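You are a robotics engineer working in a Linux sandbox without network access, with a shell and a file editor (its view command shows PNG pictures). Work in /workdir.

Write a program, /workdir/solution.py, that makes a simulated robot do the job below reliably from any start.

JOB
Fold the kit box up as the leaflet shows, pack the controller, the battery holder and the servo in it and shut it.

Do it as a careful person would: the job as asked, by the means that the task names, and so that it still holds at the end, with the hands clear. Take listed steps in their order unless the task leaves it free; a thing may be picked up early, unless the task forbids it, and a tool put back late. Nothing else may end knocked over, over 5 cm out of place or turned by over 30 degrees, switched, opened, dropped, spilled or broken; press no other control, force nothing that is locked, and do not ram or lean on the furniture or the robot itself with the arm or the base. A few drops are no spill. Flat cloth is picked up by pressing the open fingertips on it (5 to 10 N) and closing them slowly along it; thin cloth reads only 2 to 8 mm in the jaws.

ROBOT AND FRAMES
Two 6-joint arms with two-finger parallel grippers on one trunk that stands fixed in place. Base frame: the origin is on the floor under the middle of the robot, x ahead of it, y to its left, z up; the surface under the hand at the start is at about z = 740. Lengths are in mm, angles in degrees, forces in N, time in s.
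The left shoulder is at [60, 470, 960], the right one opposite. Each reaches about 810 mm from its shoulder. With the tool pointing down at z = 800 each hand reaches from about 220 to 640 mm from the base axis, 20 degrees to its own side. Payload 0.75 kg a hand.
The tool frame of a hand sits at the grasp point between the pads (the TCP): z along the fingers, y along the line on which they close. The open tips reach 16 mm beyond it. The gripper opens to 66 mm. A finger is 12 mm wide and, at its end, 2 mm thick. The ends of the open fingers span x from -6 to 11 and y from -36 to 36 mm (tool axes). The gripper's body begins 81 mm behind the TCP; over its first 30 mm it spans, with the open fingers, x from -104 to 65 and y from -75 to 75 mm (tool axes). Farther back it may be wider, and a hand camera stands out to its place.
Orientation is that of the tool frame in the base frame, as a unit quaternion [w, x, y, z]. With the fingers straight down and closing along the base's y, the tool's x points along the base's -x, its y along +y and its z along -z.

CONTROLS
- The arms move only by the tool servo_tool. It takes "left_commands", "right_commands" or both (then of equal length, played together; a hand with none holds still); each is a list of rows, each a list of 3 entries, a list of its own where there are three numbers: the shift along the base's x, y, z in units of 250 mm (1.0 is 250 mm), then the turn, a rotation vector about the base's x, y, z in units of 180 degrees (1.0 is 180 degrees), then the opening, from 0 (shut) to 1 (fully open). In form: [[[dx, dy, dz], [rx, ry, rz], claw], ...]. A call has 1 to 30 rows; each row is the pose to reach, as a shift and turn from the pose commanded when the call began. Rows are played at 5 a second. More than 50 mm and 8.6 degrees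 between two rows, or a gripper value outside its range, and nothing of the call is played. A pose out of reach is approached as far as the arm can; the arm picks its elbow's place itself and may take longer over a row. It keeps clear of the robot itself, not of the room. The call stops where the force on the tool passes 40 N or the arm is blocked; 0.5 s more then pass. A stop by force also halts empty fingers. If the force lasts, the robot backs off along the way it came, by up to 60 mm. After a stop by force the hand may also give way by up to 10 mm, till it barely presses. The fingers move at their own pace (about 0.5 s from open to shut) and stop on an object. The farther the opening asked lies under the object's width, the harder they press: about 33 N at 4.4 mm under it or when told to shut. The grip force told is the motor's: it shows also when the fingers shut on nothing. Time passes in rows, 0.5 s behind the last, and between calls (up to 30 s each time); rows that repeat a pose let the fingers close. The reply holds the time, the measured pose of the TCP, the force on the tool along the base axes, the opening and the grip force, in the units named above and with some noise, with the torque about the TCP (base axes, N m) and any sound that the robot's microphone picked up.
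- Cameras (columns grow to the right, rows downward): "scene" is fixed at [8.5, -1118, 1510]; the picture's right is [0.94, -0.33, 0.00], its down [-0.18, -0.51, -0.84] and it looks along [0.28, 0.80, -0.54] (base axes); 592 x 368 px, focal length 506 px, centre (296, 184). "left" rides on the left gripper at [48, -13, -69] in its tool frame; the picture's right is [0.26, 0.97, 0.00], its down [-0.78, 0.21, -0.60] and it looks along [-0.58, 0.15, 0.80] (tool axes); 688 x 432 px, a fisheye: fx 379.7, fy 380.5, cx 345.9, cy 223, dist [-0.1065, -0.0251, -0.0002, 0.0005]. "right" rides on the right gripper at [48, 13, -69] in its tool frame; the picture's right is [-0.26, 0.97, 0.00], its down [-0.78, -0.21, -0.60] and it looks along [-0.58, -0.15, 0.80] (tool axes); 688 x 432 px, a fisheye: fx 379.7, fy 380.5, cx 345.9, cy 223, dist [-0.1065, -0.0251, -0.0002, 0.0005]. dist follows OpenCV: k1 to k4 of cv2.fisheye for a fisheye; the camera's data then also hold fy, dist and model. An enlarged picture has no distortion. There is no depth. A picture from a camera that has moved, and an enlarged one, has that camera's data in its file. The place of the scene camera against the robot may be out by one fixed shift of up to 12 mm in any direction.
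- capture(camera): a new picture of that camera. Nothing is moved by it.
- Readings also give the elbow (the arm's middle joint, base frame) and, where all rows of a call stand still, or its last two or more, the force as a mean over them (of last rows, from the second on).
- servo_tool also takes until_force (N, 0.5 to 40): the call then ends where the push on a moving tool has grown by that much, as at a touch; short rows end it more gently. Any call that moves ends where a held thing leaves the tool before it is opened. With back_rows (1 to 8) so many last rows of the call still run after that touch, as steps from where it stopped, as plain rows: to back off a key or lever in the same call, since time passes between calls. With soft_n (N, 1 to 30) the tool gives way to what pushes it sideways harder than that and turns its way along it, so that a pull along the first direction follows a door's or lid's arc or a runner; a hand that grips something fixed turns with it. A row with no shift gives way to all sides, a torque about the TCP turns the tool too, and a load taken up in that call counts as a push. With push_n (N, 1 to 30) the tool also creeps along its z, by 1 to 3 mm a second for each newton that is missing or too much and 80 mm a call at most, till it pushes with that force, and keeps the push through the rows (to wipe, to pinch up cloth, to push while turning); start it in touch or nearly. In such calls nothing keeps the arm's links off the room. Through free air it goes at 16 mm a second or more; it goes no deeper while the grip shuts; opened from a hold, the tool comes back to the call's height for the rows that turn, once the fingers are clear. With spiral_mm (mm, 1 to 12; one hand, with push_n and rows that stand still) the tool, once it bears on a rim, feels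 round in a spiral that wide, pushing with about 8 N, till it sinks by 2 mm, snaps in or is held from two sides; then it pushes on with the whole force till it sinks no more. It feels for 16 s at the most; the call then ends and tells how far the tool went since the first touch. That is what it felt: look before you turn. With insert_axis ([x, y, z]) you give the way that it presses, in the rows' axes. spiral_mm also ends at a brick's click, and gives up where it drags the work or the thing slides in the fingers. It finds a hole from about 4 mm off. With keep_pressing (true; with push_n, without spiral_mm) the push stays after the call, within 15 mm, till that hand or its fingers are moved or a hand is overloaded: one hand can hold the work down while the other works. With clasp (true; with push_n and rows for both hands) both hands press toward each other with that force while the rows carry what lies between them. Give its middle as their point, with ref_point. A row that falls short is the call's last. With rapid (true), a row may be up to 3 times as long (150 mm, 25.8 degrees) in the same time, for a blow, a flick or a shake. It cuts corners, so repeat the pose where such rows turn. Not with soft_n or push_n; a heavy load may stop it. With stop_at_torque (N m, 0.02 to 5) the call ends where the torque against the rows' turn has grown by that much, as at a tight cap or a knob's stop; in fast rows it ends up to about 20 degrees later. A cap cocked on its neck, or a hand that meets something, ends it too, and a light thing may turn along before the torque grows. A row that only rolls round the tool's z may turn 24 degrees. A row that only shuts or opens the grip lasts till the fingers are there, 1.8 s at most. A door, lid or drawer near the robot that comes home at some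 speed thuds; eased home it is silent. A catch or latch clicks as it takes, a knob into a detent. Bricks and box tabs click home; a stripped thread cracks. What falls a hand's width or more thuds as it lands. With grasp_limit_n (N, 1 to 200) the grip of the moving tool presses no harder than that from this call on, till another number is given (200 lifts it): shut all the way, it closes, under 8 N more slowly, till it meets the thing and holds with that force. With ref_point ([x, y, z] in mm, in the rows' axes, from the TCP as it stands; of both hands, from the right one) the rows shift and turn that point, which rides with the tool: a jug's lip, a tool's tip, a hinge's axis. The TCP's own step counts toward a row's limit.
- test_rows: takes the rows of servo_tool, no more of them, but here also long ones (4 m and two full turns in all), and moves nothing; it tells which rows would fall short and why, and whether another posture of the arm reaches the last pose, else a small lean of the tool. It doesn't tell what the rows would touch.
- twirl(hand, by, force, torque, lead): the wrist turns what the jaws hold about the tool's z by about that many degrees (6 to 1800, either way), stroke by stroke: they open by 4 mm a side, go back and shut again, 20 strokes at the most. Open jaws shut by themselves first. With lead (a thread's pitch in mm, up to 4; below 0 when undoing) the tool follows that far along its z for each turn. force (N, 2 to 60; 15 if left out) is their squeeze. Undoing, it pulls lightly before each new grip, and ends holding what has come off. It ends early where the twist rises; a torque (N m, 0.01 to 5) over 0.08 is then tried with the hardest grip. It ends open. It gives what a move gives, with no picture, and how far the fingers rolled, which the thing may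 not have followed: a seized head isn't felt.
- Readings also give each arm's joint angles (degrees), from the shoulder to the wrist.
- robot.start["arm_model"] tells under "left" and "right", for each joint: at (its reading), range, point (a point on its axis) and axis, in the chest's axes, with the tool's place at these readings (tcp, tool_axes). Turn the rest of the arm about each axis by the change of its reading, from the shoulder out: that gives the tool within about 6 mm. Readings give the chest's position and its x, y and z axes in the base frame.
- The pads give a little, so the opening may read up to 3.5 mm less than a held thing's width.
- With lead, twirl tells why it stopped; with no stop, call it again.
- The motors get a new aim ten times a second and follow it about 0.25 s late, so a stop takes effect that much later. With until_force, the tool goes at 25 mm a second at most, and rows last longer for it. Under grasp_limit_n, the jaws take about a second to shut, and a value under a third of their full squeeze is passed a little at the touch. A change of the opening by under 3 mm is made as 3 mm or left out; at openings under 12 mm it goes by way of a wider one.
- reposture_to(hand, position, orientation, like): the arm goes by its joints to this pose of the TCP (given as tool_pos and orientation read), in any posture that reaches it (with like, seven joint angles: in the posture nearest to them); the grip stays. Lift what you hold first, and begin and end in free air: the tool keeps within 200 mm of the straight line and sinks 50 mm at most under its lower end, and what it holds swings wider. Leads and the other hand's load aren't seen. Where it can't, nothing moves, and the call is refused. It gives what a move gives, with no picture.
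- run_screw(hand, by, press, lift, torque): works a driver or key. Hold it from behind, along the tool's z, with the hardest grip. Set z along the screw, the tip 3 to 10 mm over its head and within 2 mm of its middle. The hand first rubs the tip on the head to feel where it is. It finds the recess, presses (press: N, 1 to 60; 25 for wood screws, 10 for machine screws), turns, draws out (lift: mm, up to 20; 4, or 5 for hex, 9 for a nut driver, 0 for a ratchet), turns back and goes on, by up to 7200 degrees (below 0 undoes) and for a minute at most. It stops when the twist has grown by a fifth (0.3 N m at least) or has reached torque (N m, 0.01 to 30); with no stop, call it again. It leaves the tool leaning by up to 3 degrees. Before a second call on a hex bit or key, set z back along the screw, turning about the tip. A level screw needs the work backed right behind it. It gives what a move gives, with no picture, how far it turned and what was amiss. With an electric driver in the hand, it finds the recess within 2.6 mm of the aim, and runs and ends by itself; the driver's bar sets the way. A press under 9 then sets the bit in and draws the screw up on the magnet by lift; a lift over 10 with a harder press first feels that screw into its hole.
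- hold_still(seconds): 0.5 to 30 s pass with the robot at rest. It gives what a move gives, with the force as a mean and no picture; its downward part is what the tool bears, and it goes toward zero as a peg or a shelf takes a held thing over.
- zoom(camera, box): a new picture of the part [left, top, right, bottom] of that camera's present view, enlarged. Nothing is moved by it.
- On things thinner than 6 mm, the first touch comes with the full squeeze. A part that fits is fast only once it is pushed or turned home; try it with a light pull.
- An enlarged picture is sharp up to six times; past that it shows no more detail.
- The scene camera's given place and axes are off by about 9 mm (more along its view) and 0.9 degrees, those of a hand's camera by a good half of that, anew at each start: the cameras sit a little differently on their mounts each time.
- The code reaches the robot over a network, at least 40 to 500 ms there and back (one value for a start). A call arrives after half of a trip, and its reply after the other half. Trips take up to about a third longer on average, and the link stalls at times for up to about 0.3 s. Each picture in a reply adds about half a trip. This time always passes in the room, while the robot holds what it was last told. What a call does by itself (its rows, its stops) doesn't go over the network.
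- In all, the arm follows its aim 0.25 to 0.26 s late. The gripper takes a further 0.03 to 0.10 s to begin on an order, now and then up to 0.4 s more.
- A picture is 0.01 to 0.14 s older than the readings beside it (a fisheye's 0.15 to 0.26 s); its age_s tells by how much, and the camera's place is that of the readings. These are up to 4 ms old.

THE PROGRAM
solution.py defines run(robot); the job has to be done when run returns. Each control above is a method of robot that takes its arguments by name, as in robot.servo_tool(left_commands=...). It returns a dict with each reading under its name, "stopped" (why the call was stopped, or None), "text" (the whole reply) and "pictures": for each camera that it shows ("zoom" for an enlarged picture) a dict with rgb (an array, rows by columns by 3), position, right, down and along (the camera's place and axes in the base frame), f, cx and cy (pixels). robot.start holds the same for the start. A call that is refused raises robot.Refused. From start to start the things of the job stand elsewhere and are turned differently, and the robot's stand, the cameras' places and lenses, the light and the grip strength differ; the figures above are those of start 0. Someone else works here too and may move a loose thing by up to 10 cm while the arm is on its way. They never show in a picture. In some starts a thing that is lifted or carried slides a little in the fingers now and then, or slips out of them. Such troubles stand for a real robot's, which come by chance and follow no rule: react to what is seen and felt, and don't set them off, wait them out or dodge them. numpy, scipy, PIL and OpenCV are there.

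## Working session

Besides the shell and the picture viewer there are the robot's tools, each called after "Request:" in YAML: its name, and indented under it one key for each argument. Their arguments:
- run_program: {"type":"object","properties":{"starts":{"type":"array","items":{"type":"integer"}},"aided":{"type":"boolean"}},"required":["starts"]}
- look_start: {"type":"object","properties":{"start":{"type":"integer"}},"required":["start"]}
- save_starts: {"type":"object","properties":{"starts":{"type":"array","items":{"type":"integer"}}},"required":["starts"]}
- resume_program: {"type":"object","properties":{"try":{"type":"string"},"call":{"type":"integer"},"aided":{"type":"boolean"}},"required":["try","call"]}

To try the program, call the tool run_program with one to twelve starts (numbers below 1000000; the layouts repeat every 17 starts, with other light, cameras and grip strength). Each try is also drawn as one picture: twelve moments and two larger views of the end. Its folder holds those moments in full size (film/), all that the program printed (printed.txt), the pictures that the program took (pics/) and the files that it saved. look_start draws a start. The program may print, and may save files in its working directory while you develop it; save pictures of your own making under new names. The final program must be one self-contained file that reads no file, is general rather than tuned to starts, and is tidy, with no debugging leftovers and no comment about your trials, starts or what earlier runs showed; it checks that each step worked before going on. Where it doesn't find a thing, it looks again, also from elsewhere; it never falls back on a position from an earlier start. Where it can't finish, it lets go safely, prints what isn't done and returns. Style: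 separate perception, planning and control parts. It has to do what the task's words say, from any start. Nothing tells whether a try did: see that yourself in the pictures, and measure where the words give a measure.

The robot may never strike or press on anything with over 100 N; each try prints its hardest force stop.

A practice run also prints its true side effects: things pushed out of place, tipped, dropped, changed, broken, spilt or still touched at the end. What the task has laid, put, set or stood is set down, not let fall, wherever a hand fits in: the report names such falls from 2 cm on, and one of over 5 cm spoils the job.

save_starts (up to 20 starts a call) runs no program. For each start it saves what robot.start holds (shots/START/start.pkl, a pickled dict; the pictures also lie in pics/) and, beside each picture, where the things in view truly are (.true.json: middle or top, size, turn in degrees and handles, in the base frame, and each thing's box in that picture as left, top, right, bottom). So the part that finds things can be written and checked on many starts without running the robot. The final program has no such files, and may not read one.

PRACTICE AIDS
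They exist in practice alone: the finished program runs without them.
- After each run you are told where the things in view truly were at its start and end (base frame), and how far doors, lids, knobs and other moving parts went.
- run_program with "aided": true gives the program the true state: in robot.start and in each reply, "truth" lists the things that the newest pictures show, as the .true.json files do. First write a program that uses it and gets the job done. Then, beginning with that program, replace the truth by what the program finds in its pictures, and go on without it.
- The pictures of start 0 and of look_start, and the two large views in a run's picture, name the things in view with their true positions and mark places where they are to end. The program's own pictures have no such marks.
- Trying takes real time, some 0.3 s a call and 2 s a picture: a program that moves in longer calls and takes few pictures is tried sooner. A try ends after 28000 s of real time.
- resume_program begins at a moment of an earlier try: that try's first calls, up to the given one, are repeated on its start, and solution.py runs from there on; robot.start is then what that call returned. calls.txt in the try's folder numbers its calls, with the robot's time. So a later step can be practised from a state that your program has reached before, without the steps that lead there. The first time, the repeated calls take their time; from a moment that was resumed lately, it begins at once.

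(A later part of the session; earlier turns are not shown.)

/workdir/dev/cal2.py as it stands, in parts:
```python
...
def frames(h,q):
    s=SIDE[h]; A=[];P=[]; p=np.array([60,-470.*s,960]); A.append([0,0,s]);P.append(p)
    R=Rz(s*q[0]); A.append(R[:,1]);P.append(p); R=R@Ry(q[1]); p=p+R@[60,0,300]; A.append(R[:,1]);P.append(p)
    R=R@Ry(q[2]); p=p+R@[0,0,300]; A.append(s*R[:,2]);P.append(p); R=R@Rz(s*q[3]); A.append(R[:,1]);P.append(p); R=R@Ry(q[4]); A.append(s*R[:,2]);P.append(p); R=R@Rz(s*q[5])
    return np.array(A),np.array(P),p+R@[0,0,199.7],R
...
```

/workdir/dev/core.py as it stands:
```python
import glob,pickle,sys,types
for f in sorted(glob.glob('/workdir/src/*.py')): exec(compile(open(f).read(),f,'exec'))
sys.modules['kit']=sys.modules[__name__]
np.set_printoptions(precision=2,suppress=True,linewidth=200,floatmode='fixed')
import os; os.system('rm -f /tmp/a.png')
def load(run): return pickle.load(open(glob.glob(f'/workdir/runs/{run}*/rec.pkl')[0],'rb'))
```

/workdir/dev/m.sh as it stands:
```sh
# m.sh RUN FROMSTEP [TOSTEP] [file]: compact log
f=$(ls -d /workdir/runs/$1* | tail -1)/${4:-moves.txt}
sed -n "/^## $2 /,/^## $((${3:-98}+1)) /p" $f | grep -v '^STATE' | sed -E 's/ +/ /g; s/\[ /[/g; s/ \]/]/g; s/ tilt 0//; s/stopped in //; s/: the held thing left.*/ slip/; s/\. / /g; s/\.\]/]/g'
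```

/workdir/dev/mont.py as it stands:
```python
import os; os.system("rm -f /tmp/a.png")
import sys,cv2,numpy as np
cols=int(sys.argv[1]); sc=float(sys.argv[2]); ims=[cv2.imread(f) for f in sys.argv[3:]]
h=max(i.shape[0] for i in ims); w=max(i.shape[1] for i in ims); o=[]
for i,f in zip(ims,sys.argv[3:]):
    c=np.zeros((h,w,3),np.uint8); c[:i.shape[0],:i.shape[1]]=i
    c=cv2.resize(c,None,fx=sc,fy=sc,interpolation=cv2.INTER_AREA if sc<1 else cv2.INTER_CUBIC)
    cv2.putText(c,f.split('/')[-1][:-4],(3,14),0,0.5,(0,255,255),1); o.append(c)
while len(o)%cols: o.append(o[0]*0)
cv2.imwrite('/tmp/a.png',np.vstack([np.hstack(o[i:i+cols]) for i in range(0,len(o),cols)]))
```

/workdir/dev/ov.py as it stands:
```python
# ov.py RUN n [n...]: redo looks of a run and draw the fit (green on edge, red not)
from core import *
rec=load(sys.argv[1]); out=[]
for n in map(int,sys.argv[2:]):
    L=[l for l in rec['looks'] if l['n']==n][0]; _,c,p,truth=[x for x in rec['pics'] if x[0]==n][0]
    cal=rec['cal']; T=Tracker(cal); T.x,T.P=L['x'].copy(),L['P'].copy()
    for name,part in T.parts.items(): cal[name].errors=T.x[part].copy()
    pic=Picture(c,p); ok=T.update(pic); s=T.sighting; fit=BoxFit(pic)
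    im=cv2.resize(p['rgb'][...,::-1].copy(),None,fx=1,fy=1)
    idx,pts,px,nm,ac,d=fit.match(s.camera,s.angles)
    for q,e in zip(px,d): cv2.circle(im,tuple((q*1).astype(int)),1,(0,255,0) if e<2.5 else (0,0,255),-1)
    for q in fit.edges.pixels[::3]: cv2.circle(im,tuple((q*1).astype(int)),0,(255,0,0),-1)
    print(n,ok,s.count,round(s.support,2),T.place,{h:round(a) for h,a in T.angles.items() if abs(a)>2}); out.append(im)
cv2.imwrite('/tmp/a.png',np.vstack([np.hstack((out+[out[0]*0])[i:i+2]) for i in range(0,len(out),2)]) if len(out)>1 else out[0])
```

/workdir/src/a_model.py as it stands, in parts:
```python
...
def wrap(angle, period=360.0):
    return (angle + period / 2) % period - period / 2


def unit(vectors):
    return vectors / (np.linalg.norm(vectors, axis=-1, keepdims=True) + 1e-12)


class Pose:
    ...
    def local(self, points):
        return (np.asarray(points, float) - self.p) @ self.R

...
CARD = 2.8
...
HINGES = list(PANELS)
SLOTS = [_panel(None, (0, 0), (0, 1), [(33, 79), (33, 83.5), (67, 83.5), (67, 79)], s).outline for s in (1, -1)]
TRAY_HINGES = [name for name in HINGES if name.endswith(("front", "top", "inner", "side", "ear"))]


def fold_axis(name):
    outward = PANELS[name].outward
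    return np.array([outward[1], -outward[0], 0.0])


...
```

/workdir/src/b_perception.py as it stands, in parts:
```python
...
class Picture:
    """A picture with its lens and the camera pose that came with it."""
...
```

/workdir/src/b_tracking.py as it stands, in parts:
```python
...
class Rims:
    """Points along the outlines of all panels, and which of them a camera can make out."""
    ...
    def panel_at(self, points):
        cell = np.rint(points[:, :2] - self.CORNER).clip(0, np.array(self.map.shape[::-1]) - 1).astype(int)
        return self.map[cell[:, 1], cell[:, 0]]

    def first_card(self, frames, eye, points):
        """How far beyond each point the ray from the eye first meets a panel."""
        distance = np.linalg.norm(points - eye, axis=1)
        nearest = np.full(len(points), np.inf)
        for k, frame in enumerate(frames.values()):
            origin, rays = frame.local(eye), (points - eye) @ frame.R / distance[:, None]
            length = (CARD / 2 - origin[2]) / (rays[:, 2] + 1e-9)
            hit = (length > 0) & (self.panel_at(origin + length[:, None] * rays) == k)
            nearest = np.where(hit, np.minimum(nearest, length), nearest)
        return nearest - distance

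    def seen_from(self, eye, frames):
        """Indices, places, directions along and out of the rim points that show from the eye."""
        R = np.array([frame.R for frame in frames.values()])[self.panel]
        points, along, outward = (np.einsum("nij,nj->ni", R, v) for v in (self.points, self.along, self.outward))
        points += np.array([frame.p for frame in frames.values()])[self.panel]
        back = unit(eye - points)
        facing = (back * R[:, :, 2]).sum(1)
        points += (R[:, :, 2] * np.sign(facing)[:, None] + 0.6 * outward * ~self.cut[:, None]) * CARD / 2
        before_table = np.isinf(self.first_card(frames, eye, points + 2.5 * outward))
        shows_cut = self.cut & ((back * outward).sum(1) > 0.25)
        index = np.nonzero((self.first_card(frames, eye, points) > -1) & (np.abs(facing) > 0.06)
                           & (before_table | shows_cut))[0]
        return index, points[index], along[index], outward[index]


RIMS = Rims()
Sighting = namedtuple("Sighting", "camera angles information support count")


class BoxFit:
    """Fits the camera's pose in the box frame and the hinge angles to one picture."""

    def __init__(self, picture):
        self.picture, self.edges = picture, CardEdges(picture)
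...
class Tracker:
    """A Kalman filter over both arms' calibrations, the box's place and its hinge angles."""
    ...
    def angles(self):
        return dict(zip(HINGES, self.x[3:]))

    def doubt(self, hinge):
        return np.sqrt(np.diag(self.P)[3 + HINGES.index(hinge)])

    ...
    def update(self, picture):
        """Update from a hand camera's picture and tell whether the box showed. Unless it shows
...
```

View /tmp/a.png

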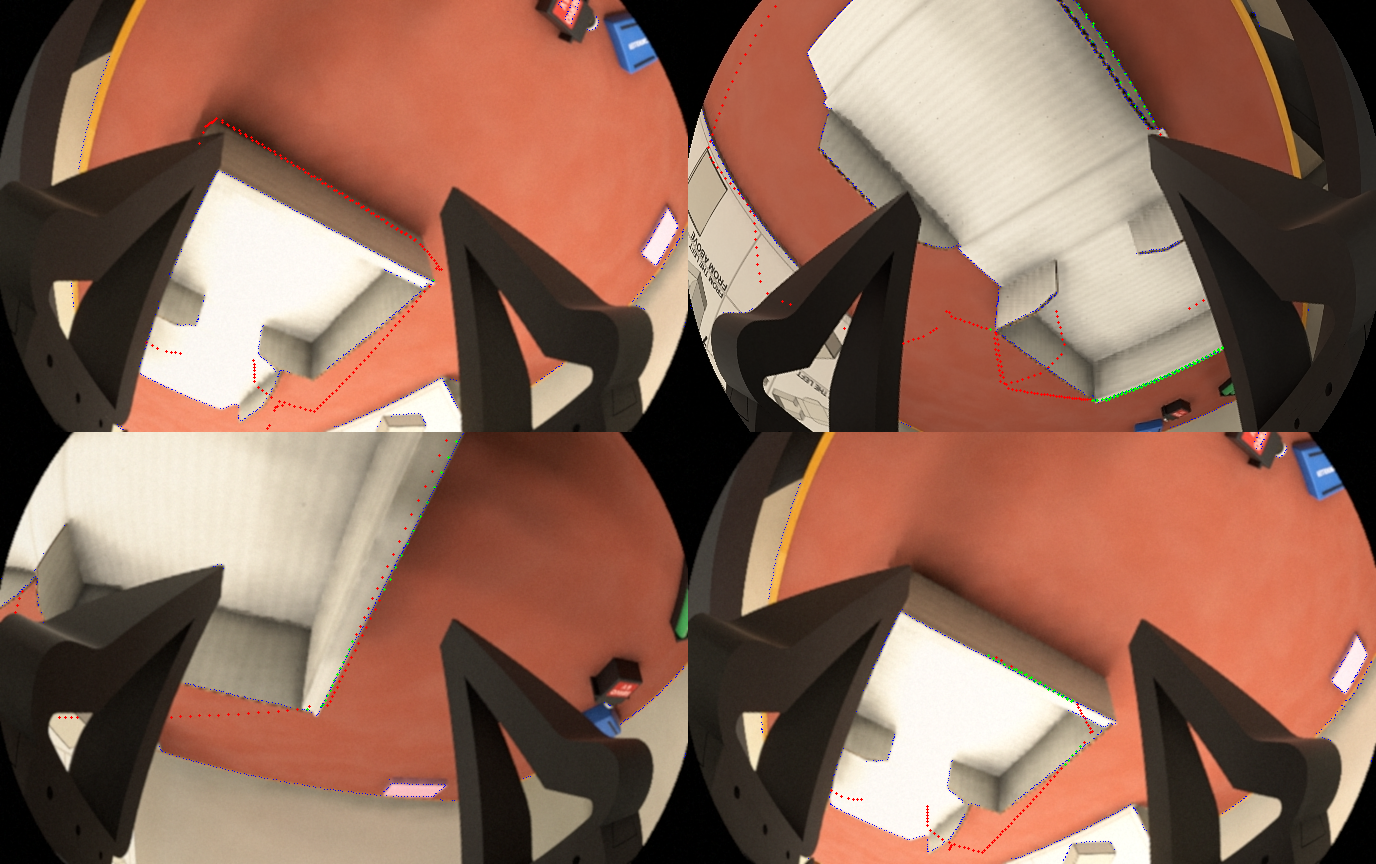

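Request:
resume_program:
  try: "069_start17"
  call: 181
  aided: true

```text
start 17: the program ran to its end; ended at 461 s after 25 calls; force stops 0; side effects: none; picture: runs/070_start17/film.png
truly, at the start (base frame, mm): kit box middle [347.0, -101.0, 741.0], turned -146.0 degrees; controller middle [559.0, 183.0, 750.0], turned -108.0 degrees; kit box inside top [348.0, -102.0, 743.0], turned -146.0 degrees; battery holder middle [430.0, 149.0, 750.0], turned 51.0 degrees; servo middle [293.0, 199.0, 750.0], turned 78.0 degrees; kit box right side middle [250.0, -167.0, 741.0], turned to 0.0 degrees (shut 90.0, open 0.0); kit box back wall middle [410.0, -193.0, 741.0], turned to -0.0 degrees (shut 90.0, open 0.0); kit box front wall middle [283.0, -8.0, 741.0], turned to -0.0 degrees (shut 90.0, open 0.0); kit box right back ear middle [313.0, -259.0, 741.0], turned to 0.0 degrees (shut 90.0, open 0.0); kit box left side middle [443.0, -35.0, 741.0], turned to 0.0 degrees (shut 90.0, open 0.0); kit box right front ear middle [187.0, -74.0, 741.0], turned to -0.0 degrees (shut 90.0, open 0.0); kit box wall top middle [267.0, 16.0, 741.0], turned to -0.0 degrees (shut 90.0, open 0.0); kit box left back ear middle [506.0, -127.0, 741.0], turned to 0.0 degrees (shut 90.0, open 0.0); kit box inner wall middle [251.0, 39.0, 741.0], turned to -0.0 degrees (shut 90.0, open 0.0); kit box left front ear middle [379.0, 58.0, 741.0], turned to -0.0 degrees (shut 90.0, open 0.0); kit box lid middle [471.0, -282.0, 741.0], turned to 0.0 degrees (shut 90.0, open 0.0)
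truly, at the end (base frame, mm): kit box middle [370.0, -26.0, 741.0], turned 174.0 degrees; controller middle [362.0, -67.0, 753.0], turned 174.0 degrees; kit box inside top [370.0, -27.0, 743.0], turned 174.0 degrees; battery holder middle [331.0, 6.0, 753.0], turned -5.0 degrees; servo middle [404.0, -1.0, 753.0], turned 83.0 degrees; kit box wall top middle [379.0, 58.0, 793.0], turned to 88.7 degrees (shut 90.0, open 0.0); kit box lid middle [370.0, -33.0, 789.0], turned to 94.6 degrees (shut 90.0, open 0.0); kit box lid flap middle [378.0, 49.0, 765.0], turned to 85.1 degrees (shut 90.0, open 0.0); kit box inner wall middle [379.0, 54.0, 768.0], turned to 90.5 degrees (shut 90.0, open 0.0); kit box front wall middle [380.0, 61.0, 767.0], turned to 89.4 degrees (shut 90.0, open 0.0); kit box right front ear middle [317.0, 64.0, 767.0], turned to 89.6 degrees (shut 90.0, open 0.0); kit box left lid wing middle [456.0, -39.0, 769.0], turned to 92.5 degrees (shut 90.0, open 0.0); kit box right lid wing middle [284.0, -21.0, 769.0], turned to 92.3 degrees (shut 90.0, open 0.0); kit box left side middle [462.0, -35.0, 767.0], turned to 89.9 degrees (shut 90.0, open 0.0); kit box right side middle [279.0, -16.0, 767.0], turned to 89.9 degrees (shut 90.0, open 0.0); kit box back wall middle [361.0, -113.0, 767.0], turned to 87.7 degrees (shut 90.0, open 0.0)
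truly, parts that move: kit box right side turns from 90 (shut) to 0 (open) degrees: 0 at the start, -0.3 to 156.1 on the way, 89.9 at the end; kit box back wall turns from 90 (shut) to 0 (open) degrees: -0 at the start, -0.7 to 87.7 on the way, 87.7 at the end; kit box front wall turns from 90 (shut) to 0 (open) degrees: -0 at the start, -0 to 90.6 on the way, 89.4 at the end; kit box right back ear turns from 90 (shut) to 0 (open) degrees: 0 at the start, -62.8 to 153.4 on the way, 89.2 at the end; kit box left side turns from 90 (shut) to 0 (open) degrees: 0 at the start, 0 to 156.4 on the way, 89.9 at the end; kit box right front ear turns from 90 (shut) to 0 (open) degrees: -0 at the start, -62.9 to 151.2 on the way, 89.6 at the end; kit box wall top turns from 90 (shut) to 0 (open) degrees: -0 at the start, -0 to 96.8 on the way, 88.7 at the end; kit box left back ear turns from 90 (shut) to 0 (open) degrees: 0 at the start, -62.7 to 153.3 on the way, 89 at the end
```

```bash
cd /workdir && sed -E 's/ +/ /g; s/\[ /[/g' runs/070*/moves.txt | grep -v snap | sed -n '11,50p'; python3 dev/mont.py 2 0.7 runs/070*/c*zoom.jpg
```

```text
 190 t439 r [0 -42 207] e [-0.1 -0.9 0.1] F [-9 -14 -2] w66.0 0N
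 191 t441 l [0 84 68] e [-0. 0.7 -1.3] F [0 1 -8] w30.5 0N
 192 t443 l~ [0 72 65] e [-0.2 0.1 0.6] F [13 -8 -6] w0.0 21N
 193 t445 l [0 72 51] e [-0.5 0.4 1.5] F [1 2 12] w0.0 21N
 194 t447 r [1 22 137] e [1.1 1.5 2.2] F [3 4 6] w0.0 20N
55 lid=53 flap=76 [[380.0, 60.0, 767.0]]
 196 t449 l [0 102 81] e [-0.5 0.3 -0.5] F [12 -7 -7] w0.0 21N
out lid=53 flap=76 [[380.0, 61.0, 767.0]]
 197 t451 r [0 39 105] e [-0.2 0.5 1.4] F [-8 -15 4] w0.0 21N
70 lid=68 flap=76 [[380.0, 61.0, 767.0]]
 199 t453 l [1 79 79] e [0.9 2.7 0.5] F [-11 10 4] w0.0 21N
half lid=68 flap=96 [[380.0, 61.0, 767.0]]
 200 t454 l [1 72 77] e [0.9 2.7 0.8] F [-12 9 3] w0.0 21N
in lid=69 flap=107 [[380.0, 61.0, 767.0]]
 202 t456 l [1 73 62] e [0.8 1.7 -0. ] F [1 2 4] w0.0 21N
 202 t456 r [0 45 83] e [0.1 -0.2 1.5] F [-9 -15 5] w0.0 22N
down lid=82 flap=106 [[380.0, 61.0, 767.0]]
 204 t458 l [1 134 122] e [0.5 -0.7 0.5] F [12 -6 -5] w0.0 21N
away lid=82 flap=92 [[380.0, 61.0, 767.0]]
 205 t460 r [-2 46 50] e [-1.6 -1.8 -8. ] F [-4 -7 8] w0.0 21N
home lid=95 flap=85 [[380.0, 61.0, 767.0]]
 206 t461 r [0 48 75] e [-0.5 0.4 -2.7] F [-1 0 -10] w0.0 21N
up lid=95 flap=85 [[380.0, 61.0, 767.0]]
```

View /tmp/a.png

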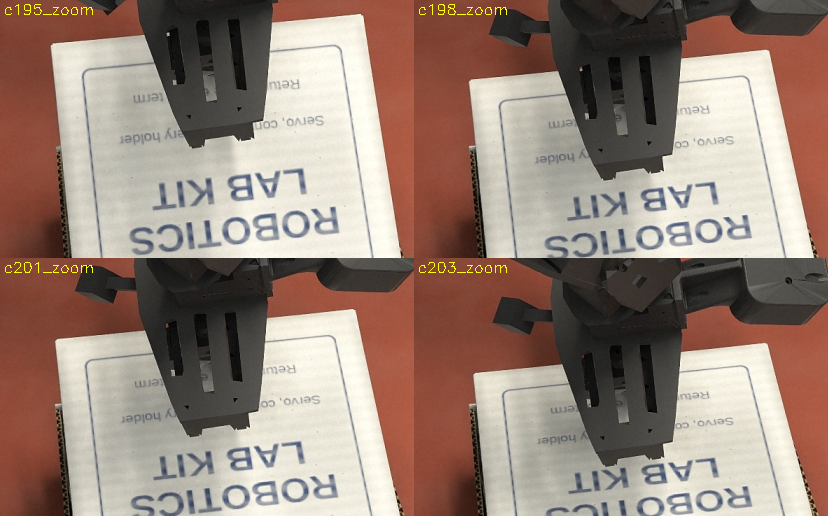

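```bash
cd /workdir && cat > dev/ev.py <<'EOF'
# ev.py out.pkl RUN...: redo all looks from their recorded priors
from core import *
from multiprocessing import Pool
def tname(n): return 'kit box '+{'front':'front wall','top':'wall top','inner':'inner wall','back':'back wall','flap':'lid flap'}.get(n,n.replace('far','left').replace('near','right').replace('wing','lid wing'))
def one(run):
    rec=load(run); out={}
    for L in rec['looks']:
        n=L['n']; _,c,p,truth=[x for x in rec['pics'] if x[0]==n][0]
        cal=rec['cal']; T=Tracker(cal); T.x,T.P=L['x'].copy(),L['P'].copy()
        for name,part in T.parts.items(): cal[name].errors=T.x[part].copy()
        t={x['name']:x for x in truth}; b=t.get('kit box')
        if b and abs(b['tilt']-T.x[3])>8: continue
        unsure=[h for h in HINGES if T.doubt(h)>4]
        ok=T.update(Picture(c,p)); s=T.sighting
        out[run,n]=dict(c=c,ok=ok,count=s.count,support=s.support,dp=T.place-np.r_[b['centre'][:2],wrap(b['yaw']+180)] if b else None,
            ang={h:(T.angles[h]-t[tname(h)]['now'] if T.doubt(h)<=4 else None) for h in unsure if tname(h) in t})
    return out
cv2.setNumThreads(1)
res={}
for o in Pool(5).map(one,sys.argv[2:]): res.update(o)
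pickle.dump(res,open(sys.argv[1],'wb'))
S=np.array([r['support'] for r in res.values()]); A=[a for r in res.values() for a in r['ang'].values()]; E=np.abs([a for a in A if a is not None])
print(len(S),'looks; fails',sum(not r['ok'] for r in res.values()),'support pct',np.percentile(S,[2,10,25,50]),'angles seen',len(E),'of',len(A),'err pct',np.percentile(E,[50,90,97,100]))
EOF
cd dev; nproc; export OMP_NUM_THREADS=1; python3 ev.py /tmp/e0.pkl 066 068 069_start17 069_start22 069_start24; cd ..; cp src/b_tracking.py /tmp/b_tracking_old.py; python3 - <<'EOF'
p='src/b_tracking.py'; s=open(p).read()
a=s.index('    def first_card'); b=s.index('RIMS = Rims()')
s=s[:a]+'''    def first_card(self, frames, eye, points):
        """The panel that the ray from the eye through each point meets first, or -1, and how far beyond the point."""
        distance = np.linalg.norm(points - eye, axis=1)
        first, nearest = np.full(len(points), -1), np.full(len(points), np.inf)
        for k, frame in enumerate(frames.values()):
            origin, rays = frame.local(eye), (points - eye) @ frame.R / distance[:, None]
            length = (CARD / 2 - origin[2]) / (rays[:, 2] + 1e-9)
            hit = (0 < length) & (length < nearest) & (self.panel_at(origin + length[:, None] * rays) == k)
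            first[hit], nearest[hit] = k, length[hit]
        return first, nearest - distance

    def seen_from(self, eye, frames):
        """Indices and places of the rim points that show from the eye, the directions along the rims and
        those away from the pale card. An outer wall that faces the table takes on its colour, so that its
        rim shows only against other card."""
        pale = np.array([name not in OUTER_WALLS or frame.local(eye)[2] > 0 or frame.R[2, 2] < -0.5
                         for name, frame in frames.items()] + [False])
        R = np.array([frame.R for frame in frames.values()])[self.panel]
        points, along, outward = (np.einsum("nij,nj->ni", R, v) for v in (self.points, self.along, self.outward))
        points += np.array([frame.p for frame in frames.values()])[self.panel]
        back, sign = unit(eye - points), np.where(pale[self.panel], 1, -1)[:, None]
        facing = (back * R[:, :, 2]).sum(1)
        near_side = R[:, :, 2] * np.sign(facing)[:, None] * CARD / 2
        points += 0.3 * CARD * outward * ~self.cut[:, None]
        unhidden = self.first_card(frames, eye, points + near_side)[1] > -1
        points += sign * near_side
        before_card = pale[self.first_card(frames, eye, points + 2.5 * outward)[0]]
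        shows_cut = self.cut & ((back * outward).sum(1) > 0.25)
        shows = np.where(pale[self.panel], shows_cut | ~before_card, shows_cut & before_card)
        index = np.nonzero(unhidden & (np.abs(facing) > 0.06) & shows)[0]
        return index, points[index], along[index], (sign * outward)[index]


'''+s[b:]
open(p,'w').write(s)
p='src/a_model.py'; s=open(p).read()
s=s.replace('''

def fold_axis''','''OUTER_WALLS = [name for name in HINGES if name.endswith(("front", "back", "side", "wing", "flap"))]


def fold_axis''',1).replace('"ear"))]\nOUTER','"ear"))]\nOUTER')
open(p,'w').write(s)
EOF
grep -n -B1 -A3 OUTER_WALLS src/a_model.py; cd dev; python3 ev.py /tmp/e1.pkl 066 068 069_start17 069_start22 069_start24
```

```text
2
152 looks; fails 13 support pct [0.22 0.59 0.72 0.82] angles seen 64 of 132 err pct [ 0.78  2.12  7.79 13.06]
286-TRAY_HINGES = [name for name in HINGES if name.endswith(("front", "top", "inner", "side", "ear"))]
287:OUTER_WALLS = [name for name in HINGES if name.endswith(("front", "back", "side", "wing", "flap"))]
288-
289-
290-def fold_axis(name):
152 looks; fails 11 support pct [0.22 0.61 0.73 0.82] angles seen 71 of 132 err pct [ 0.78  3.77 10.99 13.06]
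```

```bash
cd /workdir/dev && cat > evd.py <<'EOF'
import pickle,sys,numpy as np
a,b=(pickle.load(open(f,'rb')) for f in sys.argv[1:3])
def sh(r): return f"{'ok' if r['ok'] else 'NO'} {r['count']} {r['support']:.2f} {None if r['dp'] is None else r['dp'].round().astype(int).tolist()} "+' '.join(''.join(w[0] for w in h.split())+('?' if e is None else f'{e:+.0f}') for h,e in r['ang'].items())
for k in a:
    x,y=a[k],b[k]
    if x['ok']!=y['ok'] or not y['ok'] or abs(x['support']-y['support'])>0.15 or (x['dp'] is not None and np.abs(x['dp']-y['dp']).max()>2.5) or any(e is not None and abs(e)>3 for r in (x,y) for e in r['ang'].values()): print(k[0][-7:],k[1],x['c'][0],sh(x),'->',sh(y))
EOF
python3 evd.py /tmp/e0.pkl /tmp/e1.pkl
```

```text
068 117 r NO 107 0.39 [-2, 1, 1]  -> NO 110 0.47 [-2, 1, 1] 
068 121 r NO 49 0.43 [-3, 6, 0] nw? -> ok 67 0.58 [-1, 7, 0] nw+0
068 136 l ok 166 0.81 [8, -2, 0]  -> ok 101 0.62 [-2, 8, 0] 
068 156 l ok 189 0.83 [5, -1, 0]  -> ok 111 0.76 [277, -215, 3] 
068 184 l ok 200 0.90 [0, -9, 1] l-8 -> ok 180 0.85 [1, 5, 0] l+3
start17 201 l ok 120 0.71 [6, -20, -1] b? l? -> ok 124 0.81 [7, -1, -1] b+0 l?
start17 202 r NO 41 0.36 [6, -20, -1] b? l? -> NO 41 0.41 [6, -20, -1] b? l?
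start17 204 l NO 11 0.21 [6, -20, -1] l? -> NO 11 0.21 [6, -20, -1] l?
start17 211 l ok 120 0.70 [8, -20, -1] b? l? -> ok 127 0.82 [8, -2, -1] b-0 l?
start17 212 r NO 39 0.32 [8, -20, -1] b? l? -> NO 34 0.31 [8, -20, -1] b? l?
start17 214 l NO 13 0.22 [8, -20, -1] l? -> NO 13 0.22 [8, -20, -1] l?
start17 221 l ok 122 0.72 [6, -19, -1] b? l? -> ok 118 0.77 [6, -1, -2] b+9 l?
start17 222 r NO 37 0.29 [6, -19, -1] b? l? -> NO 34 0.30 [6, -19, -1] b? l?
start17 224 l NO 14 0.25 [6, -19, -1] l? -> NO 14 0.25 [6, -19, -1] l?
start17 231 l ok 123 0.72 [5, -19, -1] b? l? -> ok 78 0.52 [5, -18, -1] b? l?
start17 232 r NO 38 0.30 [5, -19, -1] b? l? -> NO 33 0.29 [5, -19, -1] b? l?
start17 234 l NO 13 0.22 [5, -19, -1] l? -> NO 13 0.22 [5, -19, -1] l?
start17 241 l ok 125 0.73 [5, -18, -1] b? l? -> ok 112 0.72 [6, -1, -2] b+12 l?
start17 242 r NO 34 0.27 [5, -18, -1] b? l? -> NO 34 0.30 [5, -18, -1] b? l?
start22 50 r NO 9 0.08 [-4, 134, 16] fs? -> NO 9 0.08 [-4, 134, 16] fs?
start22 93 r ok 158 0.93 [-1, 0, 1] nfe+9 nbe-0 -> ok 158 0.93 [-1, 0, 1] nfe+9 nbe-0
start24 74 r ok 100 0.83 [-1, 4, 0] fbe-4 nfe? -> ok 100 0.83 [-1, 4, 0] fbe-4 nfe?
start24 112 l NO 112 0.43 [0, 5, -1] f? t? i? -> ok 141 0.57 [-8, 10, 0] f+5 t? i?
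start24 113 r ok 192 0.80 [-5, 5, 0] f-6 t? i? -> ok 192 0.80 [-5, 5, 0] f-6 t? i?
start24 121 l ok 132 0.57 [-6, -32, 1] t? i? -> ok 143 0.65 [-6, 2, 1] t-11 i?
start24 122 r ok 198 0.83 [-5, 5, 0] t-13 i? -> ok 198 0.83 [-5, 5, 0] t-13 i?
start24 130 l ok 133 0.59 [-3, -33, 1] i? -> ok 140 0.69 [-5, 1, 1] i?
start24 139 l ok 128 0.59 [-3, -31, 1] i? -> ok 134 0.77 [-4, 0, 1] i?
start24 148 l ok 144 0.67 [-3, -30, 1] i? -> ok 132 0.75 [-5, 0, 0] i?
```

```bash
cd /workdir/dev && python3 ov.py 068 136 >/dev/null; cp /tmp/a.png /tmp/1.png; python3 ov.py 069_start22 50 >/dev/null; cp /tmp/a.png /tmp/2.png;  python3 ov.py 069_start17 212 >/dev/null; cp /tmp/a.png /tmp/3.png; python3 ov.py 069_start24 112 >/dev/null; cp /tmp/a.png /tmp/4.png; python3 mont.py 2 1 /tmp/[1-4].png; cd ..; sh dev/m.sh 069_start22 4 4 | head -30; sh dev/m.sh 069_start24 5 5 | head -14
```

```text
## 4 raise one side
 37 t58 r~ [117 -102 40] e [-2.8 -3 -0.4] F [-6 -5 5] w62.1 0N
 37 t58 l~ [-169 311 85] e [-0.9 0.5 -1.4] F [6 0 4] w65.9 0N
[38] look r ok 123 0.95 [402 -237.9 -28.1] T400,-238,-29 
 39 t63 r [115 -99 3] e [-4.6 -0.1 2.5] F [-4 -5 32] w49.9 24N
 40 t64 r [120 -101 6] e [-0.2 -1.6 -3.6] F [5 4 -10] w61.8 0N
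 41 t66 r~ [119 -96 38] e [-1.4 3.2 -2.5] F [2 1 6] w61.8 0N
[42] look r ok 109 0.95 [402.3 -238.1 -28.2] T401,-238,-29 
 43 t70 r [115 -97 3] e [-4.7 1.8 2.8] F [-9 -4 27] w48.6 20N
 44 t72 r [119 -100 8] e [-0.9 -1 -3.2] F [9 5 -10] w61.4 0N
 45 t73 r~ [120 -99 42] e [0.3 0.2 2.4] F [2 2 6] w61.4 0N
[46] look r ok 119 0.92 [402.5 -238 -28.2] T401,-237,-29 
 !! 47 row 13 (right hand): the force on the tool passed its limit at 40 N (the readings are from after th []
 47 t77 r [120 -99 3] e [0 0 0] F [-1 -2 1] w44.8 6N
 48 t81 r [63 115 6] e [4.4 -2.4 -0.2] F [-9 -19 6] w40.6 0N
 49 t86 r [121 -100 38] e [-2.6 -1.4 -2.9] F [-1 -1 -9] w58.2 0N
[50] look r FAIL 9 0.08 [400 -55 -4] T404,-189,-20 fs=14?/0 fbe=0/1
 51 t89 r~ [58 -56 100] e [-0.1 1.5 -2.4] F [-15 -17 -1] w65.9 0N
[52] look r ok 143 0.89 [405.7 -191.2 -19.4] T404,-189,-20 fs=0/0 fbe=0/1
 53 t92 l [-111 287 147] e [-0.8 -0.7 -3.1] F [1 0 -10] w65.9 0N
 54 t94 r [18 87 150] e [-2.1 -0.8 -0.4] F [0 -1 -9] w65.9 0N
 55 t97 l~ [-146 272 147] e [-0.2 -0.1 -3.4] F [-11 8 -1] w65.9 0N
 55 t97 r~ [-21 -95 148] e [-4.4 -1.2 -1.6] F [9 14 -2] w65.9 0N
[56] look l ok 227 0.88 [405.5 -189.8 -19.2] T404,-189,-20 
[57] look r ok 230 0.97 [404.4 -189.8 -19.4] T404,-189,-20 
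 58 t100 r~ [118 -99 40] e [-2 -0.3 0.1] F [2 1 5] w63.0 0N
 58 t100 l~ [-105 285 85] e [0.5 -0.9 -1.6] F [-5 1 2] w65.9 0N
[59] look r ok 120 0.97 [404.6 -189.9 -19.4] T404,-189,-20 
 60 t105 r [118 -98 2] e [-1.9 0.6 1.9] F [1 3 21] w44.5 13N
 61 t108 r [92 59 6] e [1.9 -2.4 -0.4] F [-12 -15 3] w44.8 14N
## 5 raise the other side
 35 t64 r~ [-121 -97 39] e [-0.8 1.9 -0.2] F [2 3 6] w62.0 0N
 35 t64 l~ [13 175 89] e [4.3 -4.5 2.6] F [12 -10 -7] w65.7 0N
[36] look r ok 131 0.72 [388.8 -64.6 -0.2] T392,-69,0 
 37 t69 r [-117 -100 1] e [2.8 -0.7 2.3] F [3 0 21] w44.0 19N
 38 t70 r [-113 -81 5] e [-0.7 0.4 0] F [-6 -11 3] w44.0 20N
 !! 39 row 6 (right hand) slip
 40 t76 r [-126 -100 38] e [-1.9 -0.5 -2.2] F [0 -2 -10] w58.0 0N
[41] look r ok 116 0.72 [398.2 -54.8 -4.1] T402,-59,-4 ffe=-28/-23 ns=2/0 nbe=-0/0
 42 t79 l [-12 174 147] e [0.6 2.2 -2.9] F [-1 1 -10] w65.7 0N
 43 t80 r [-124 -101 52] e [-1.5 -1 -1.8] F [1 -1 -8] w66.0 0N
 44 t81 r [-126 -101 67] e [-1.9 -1 -0.1] F [1 1 -9] w66.0 0N
 45 t83 r [-127 -102 147] e [-1.1 -0.1 -2.7] F [0 1 -9] w66.0 0N
 46 t86 l~ [-51 166 148] e [0.4 0.1 -2.5] F [-13 13 -2] w65.7 0N
```

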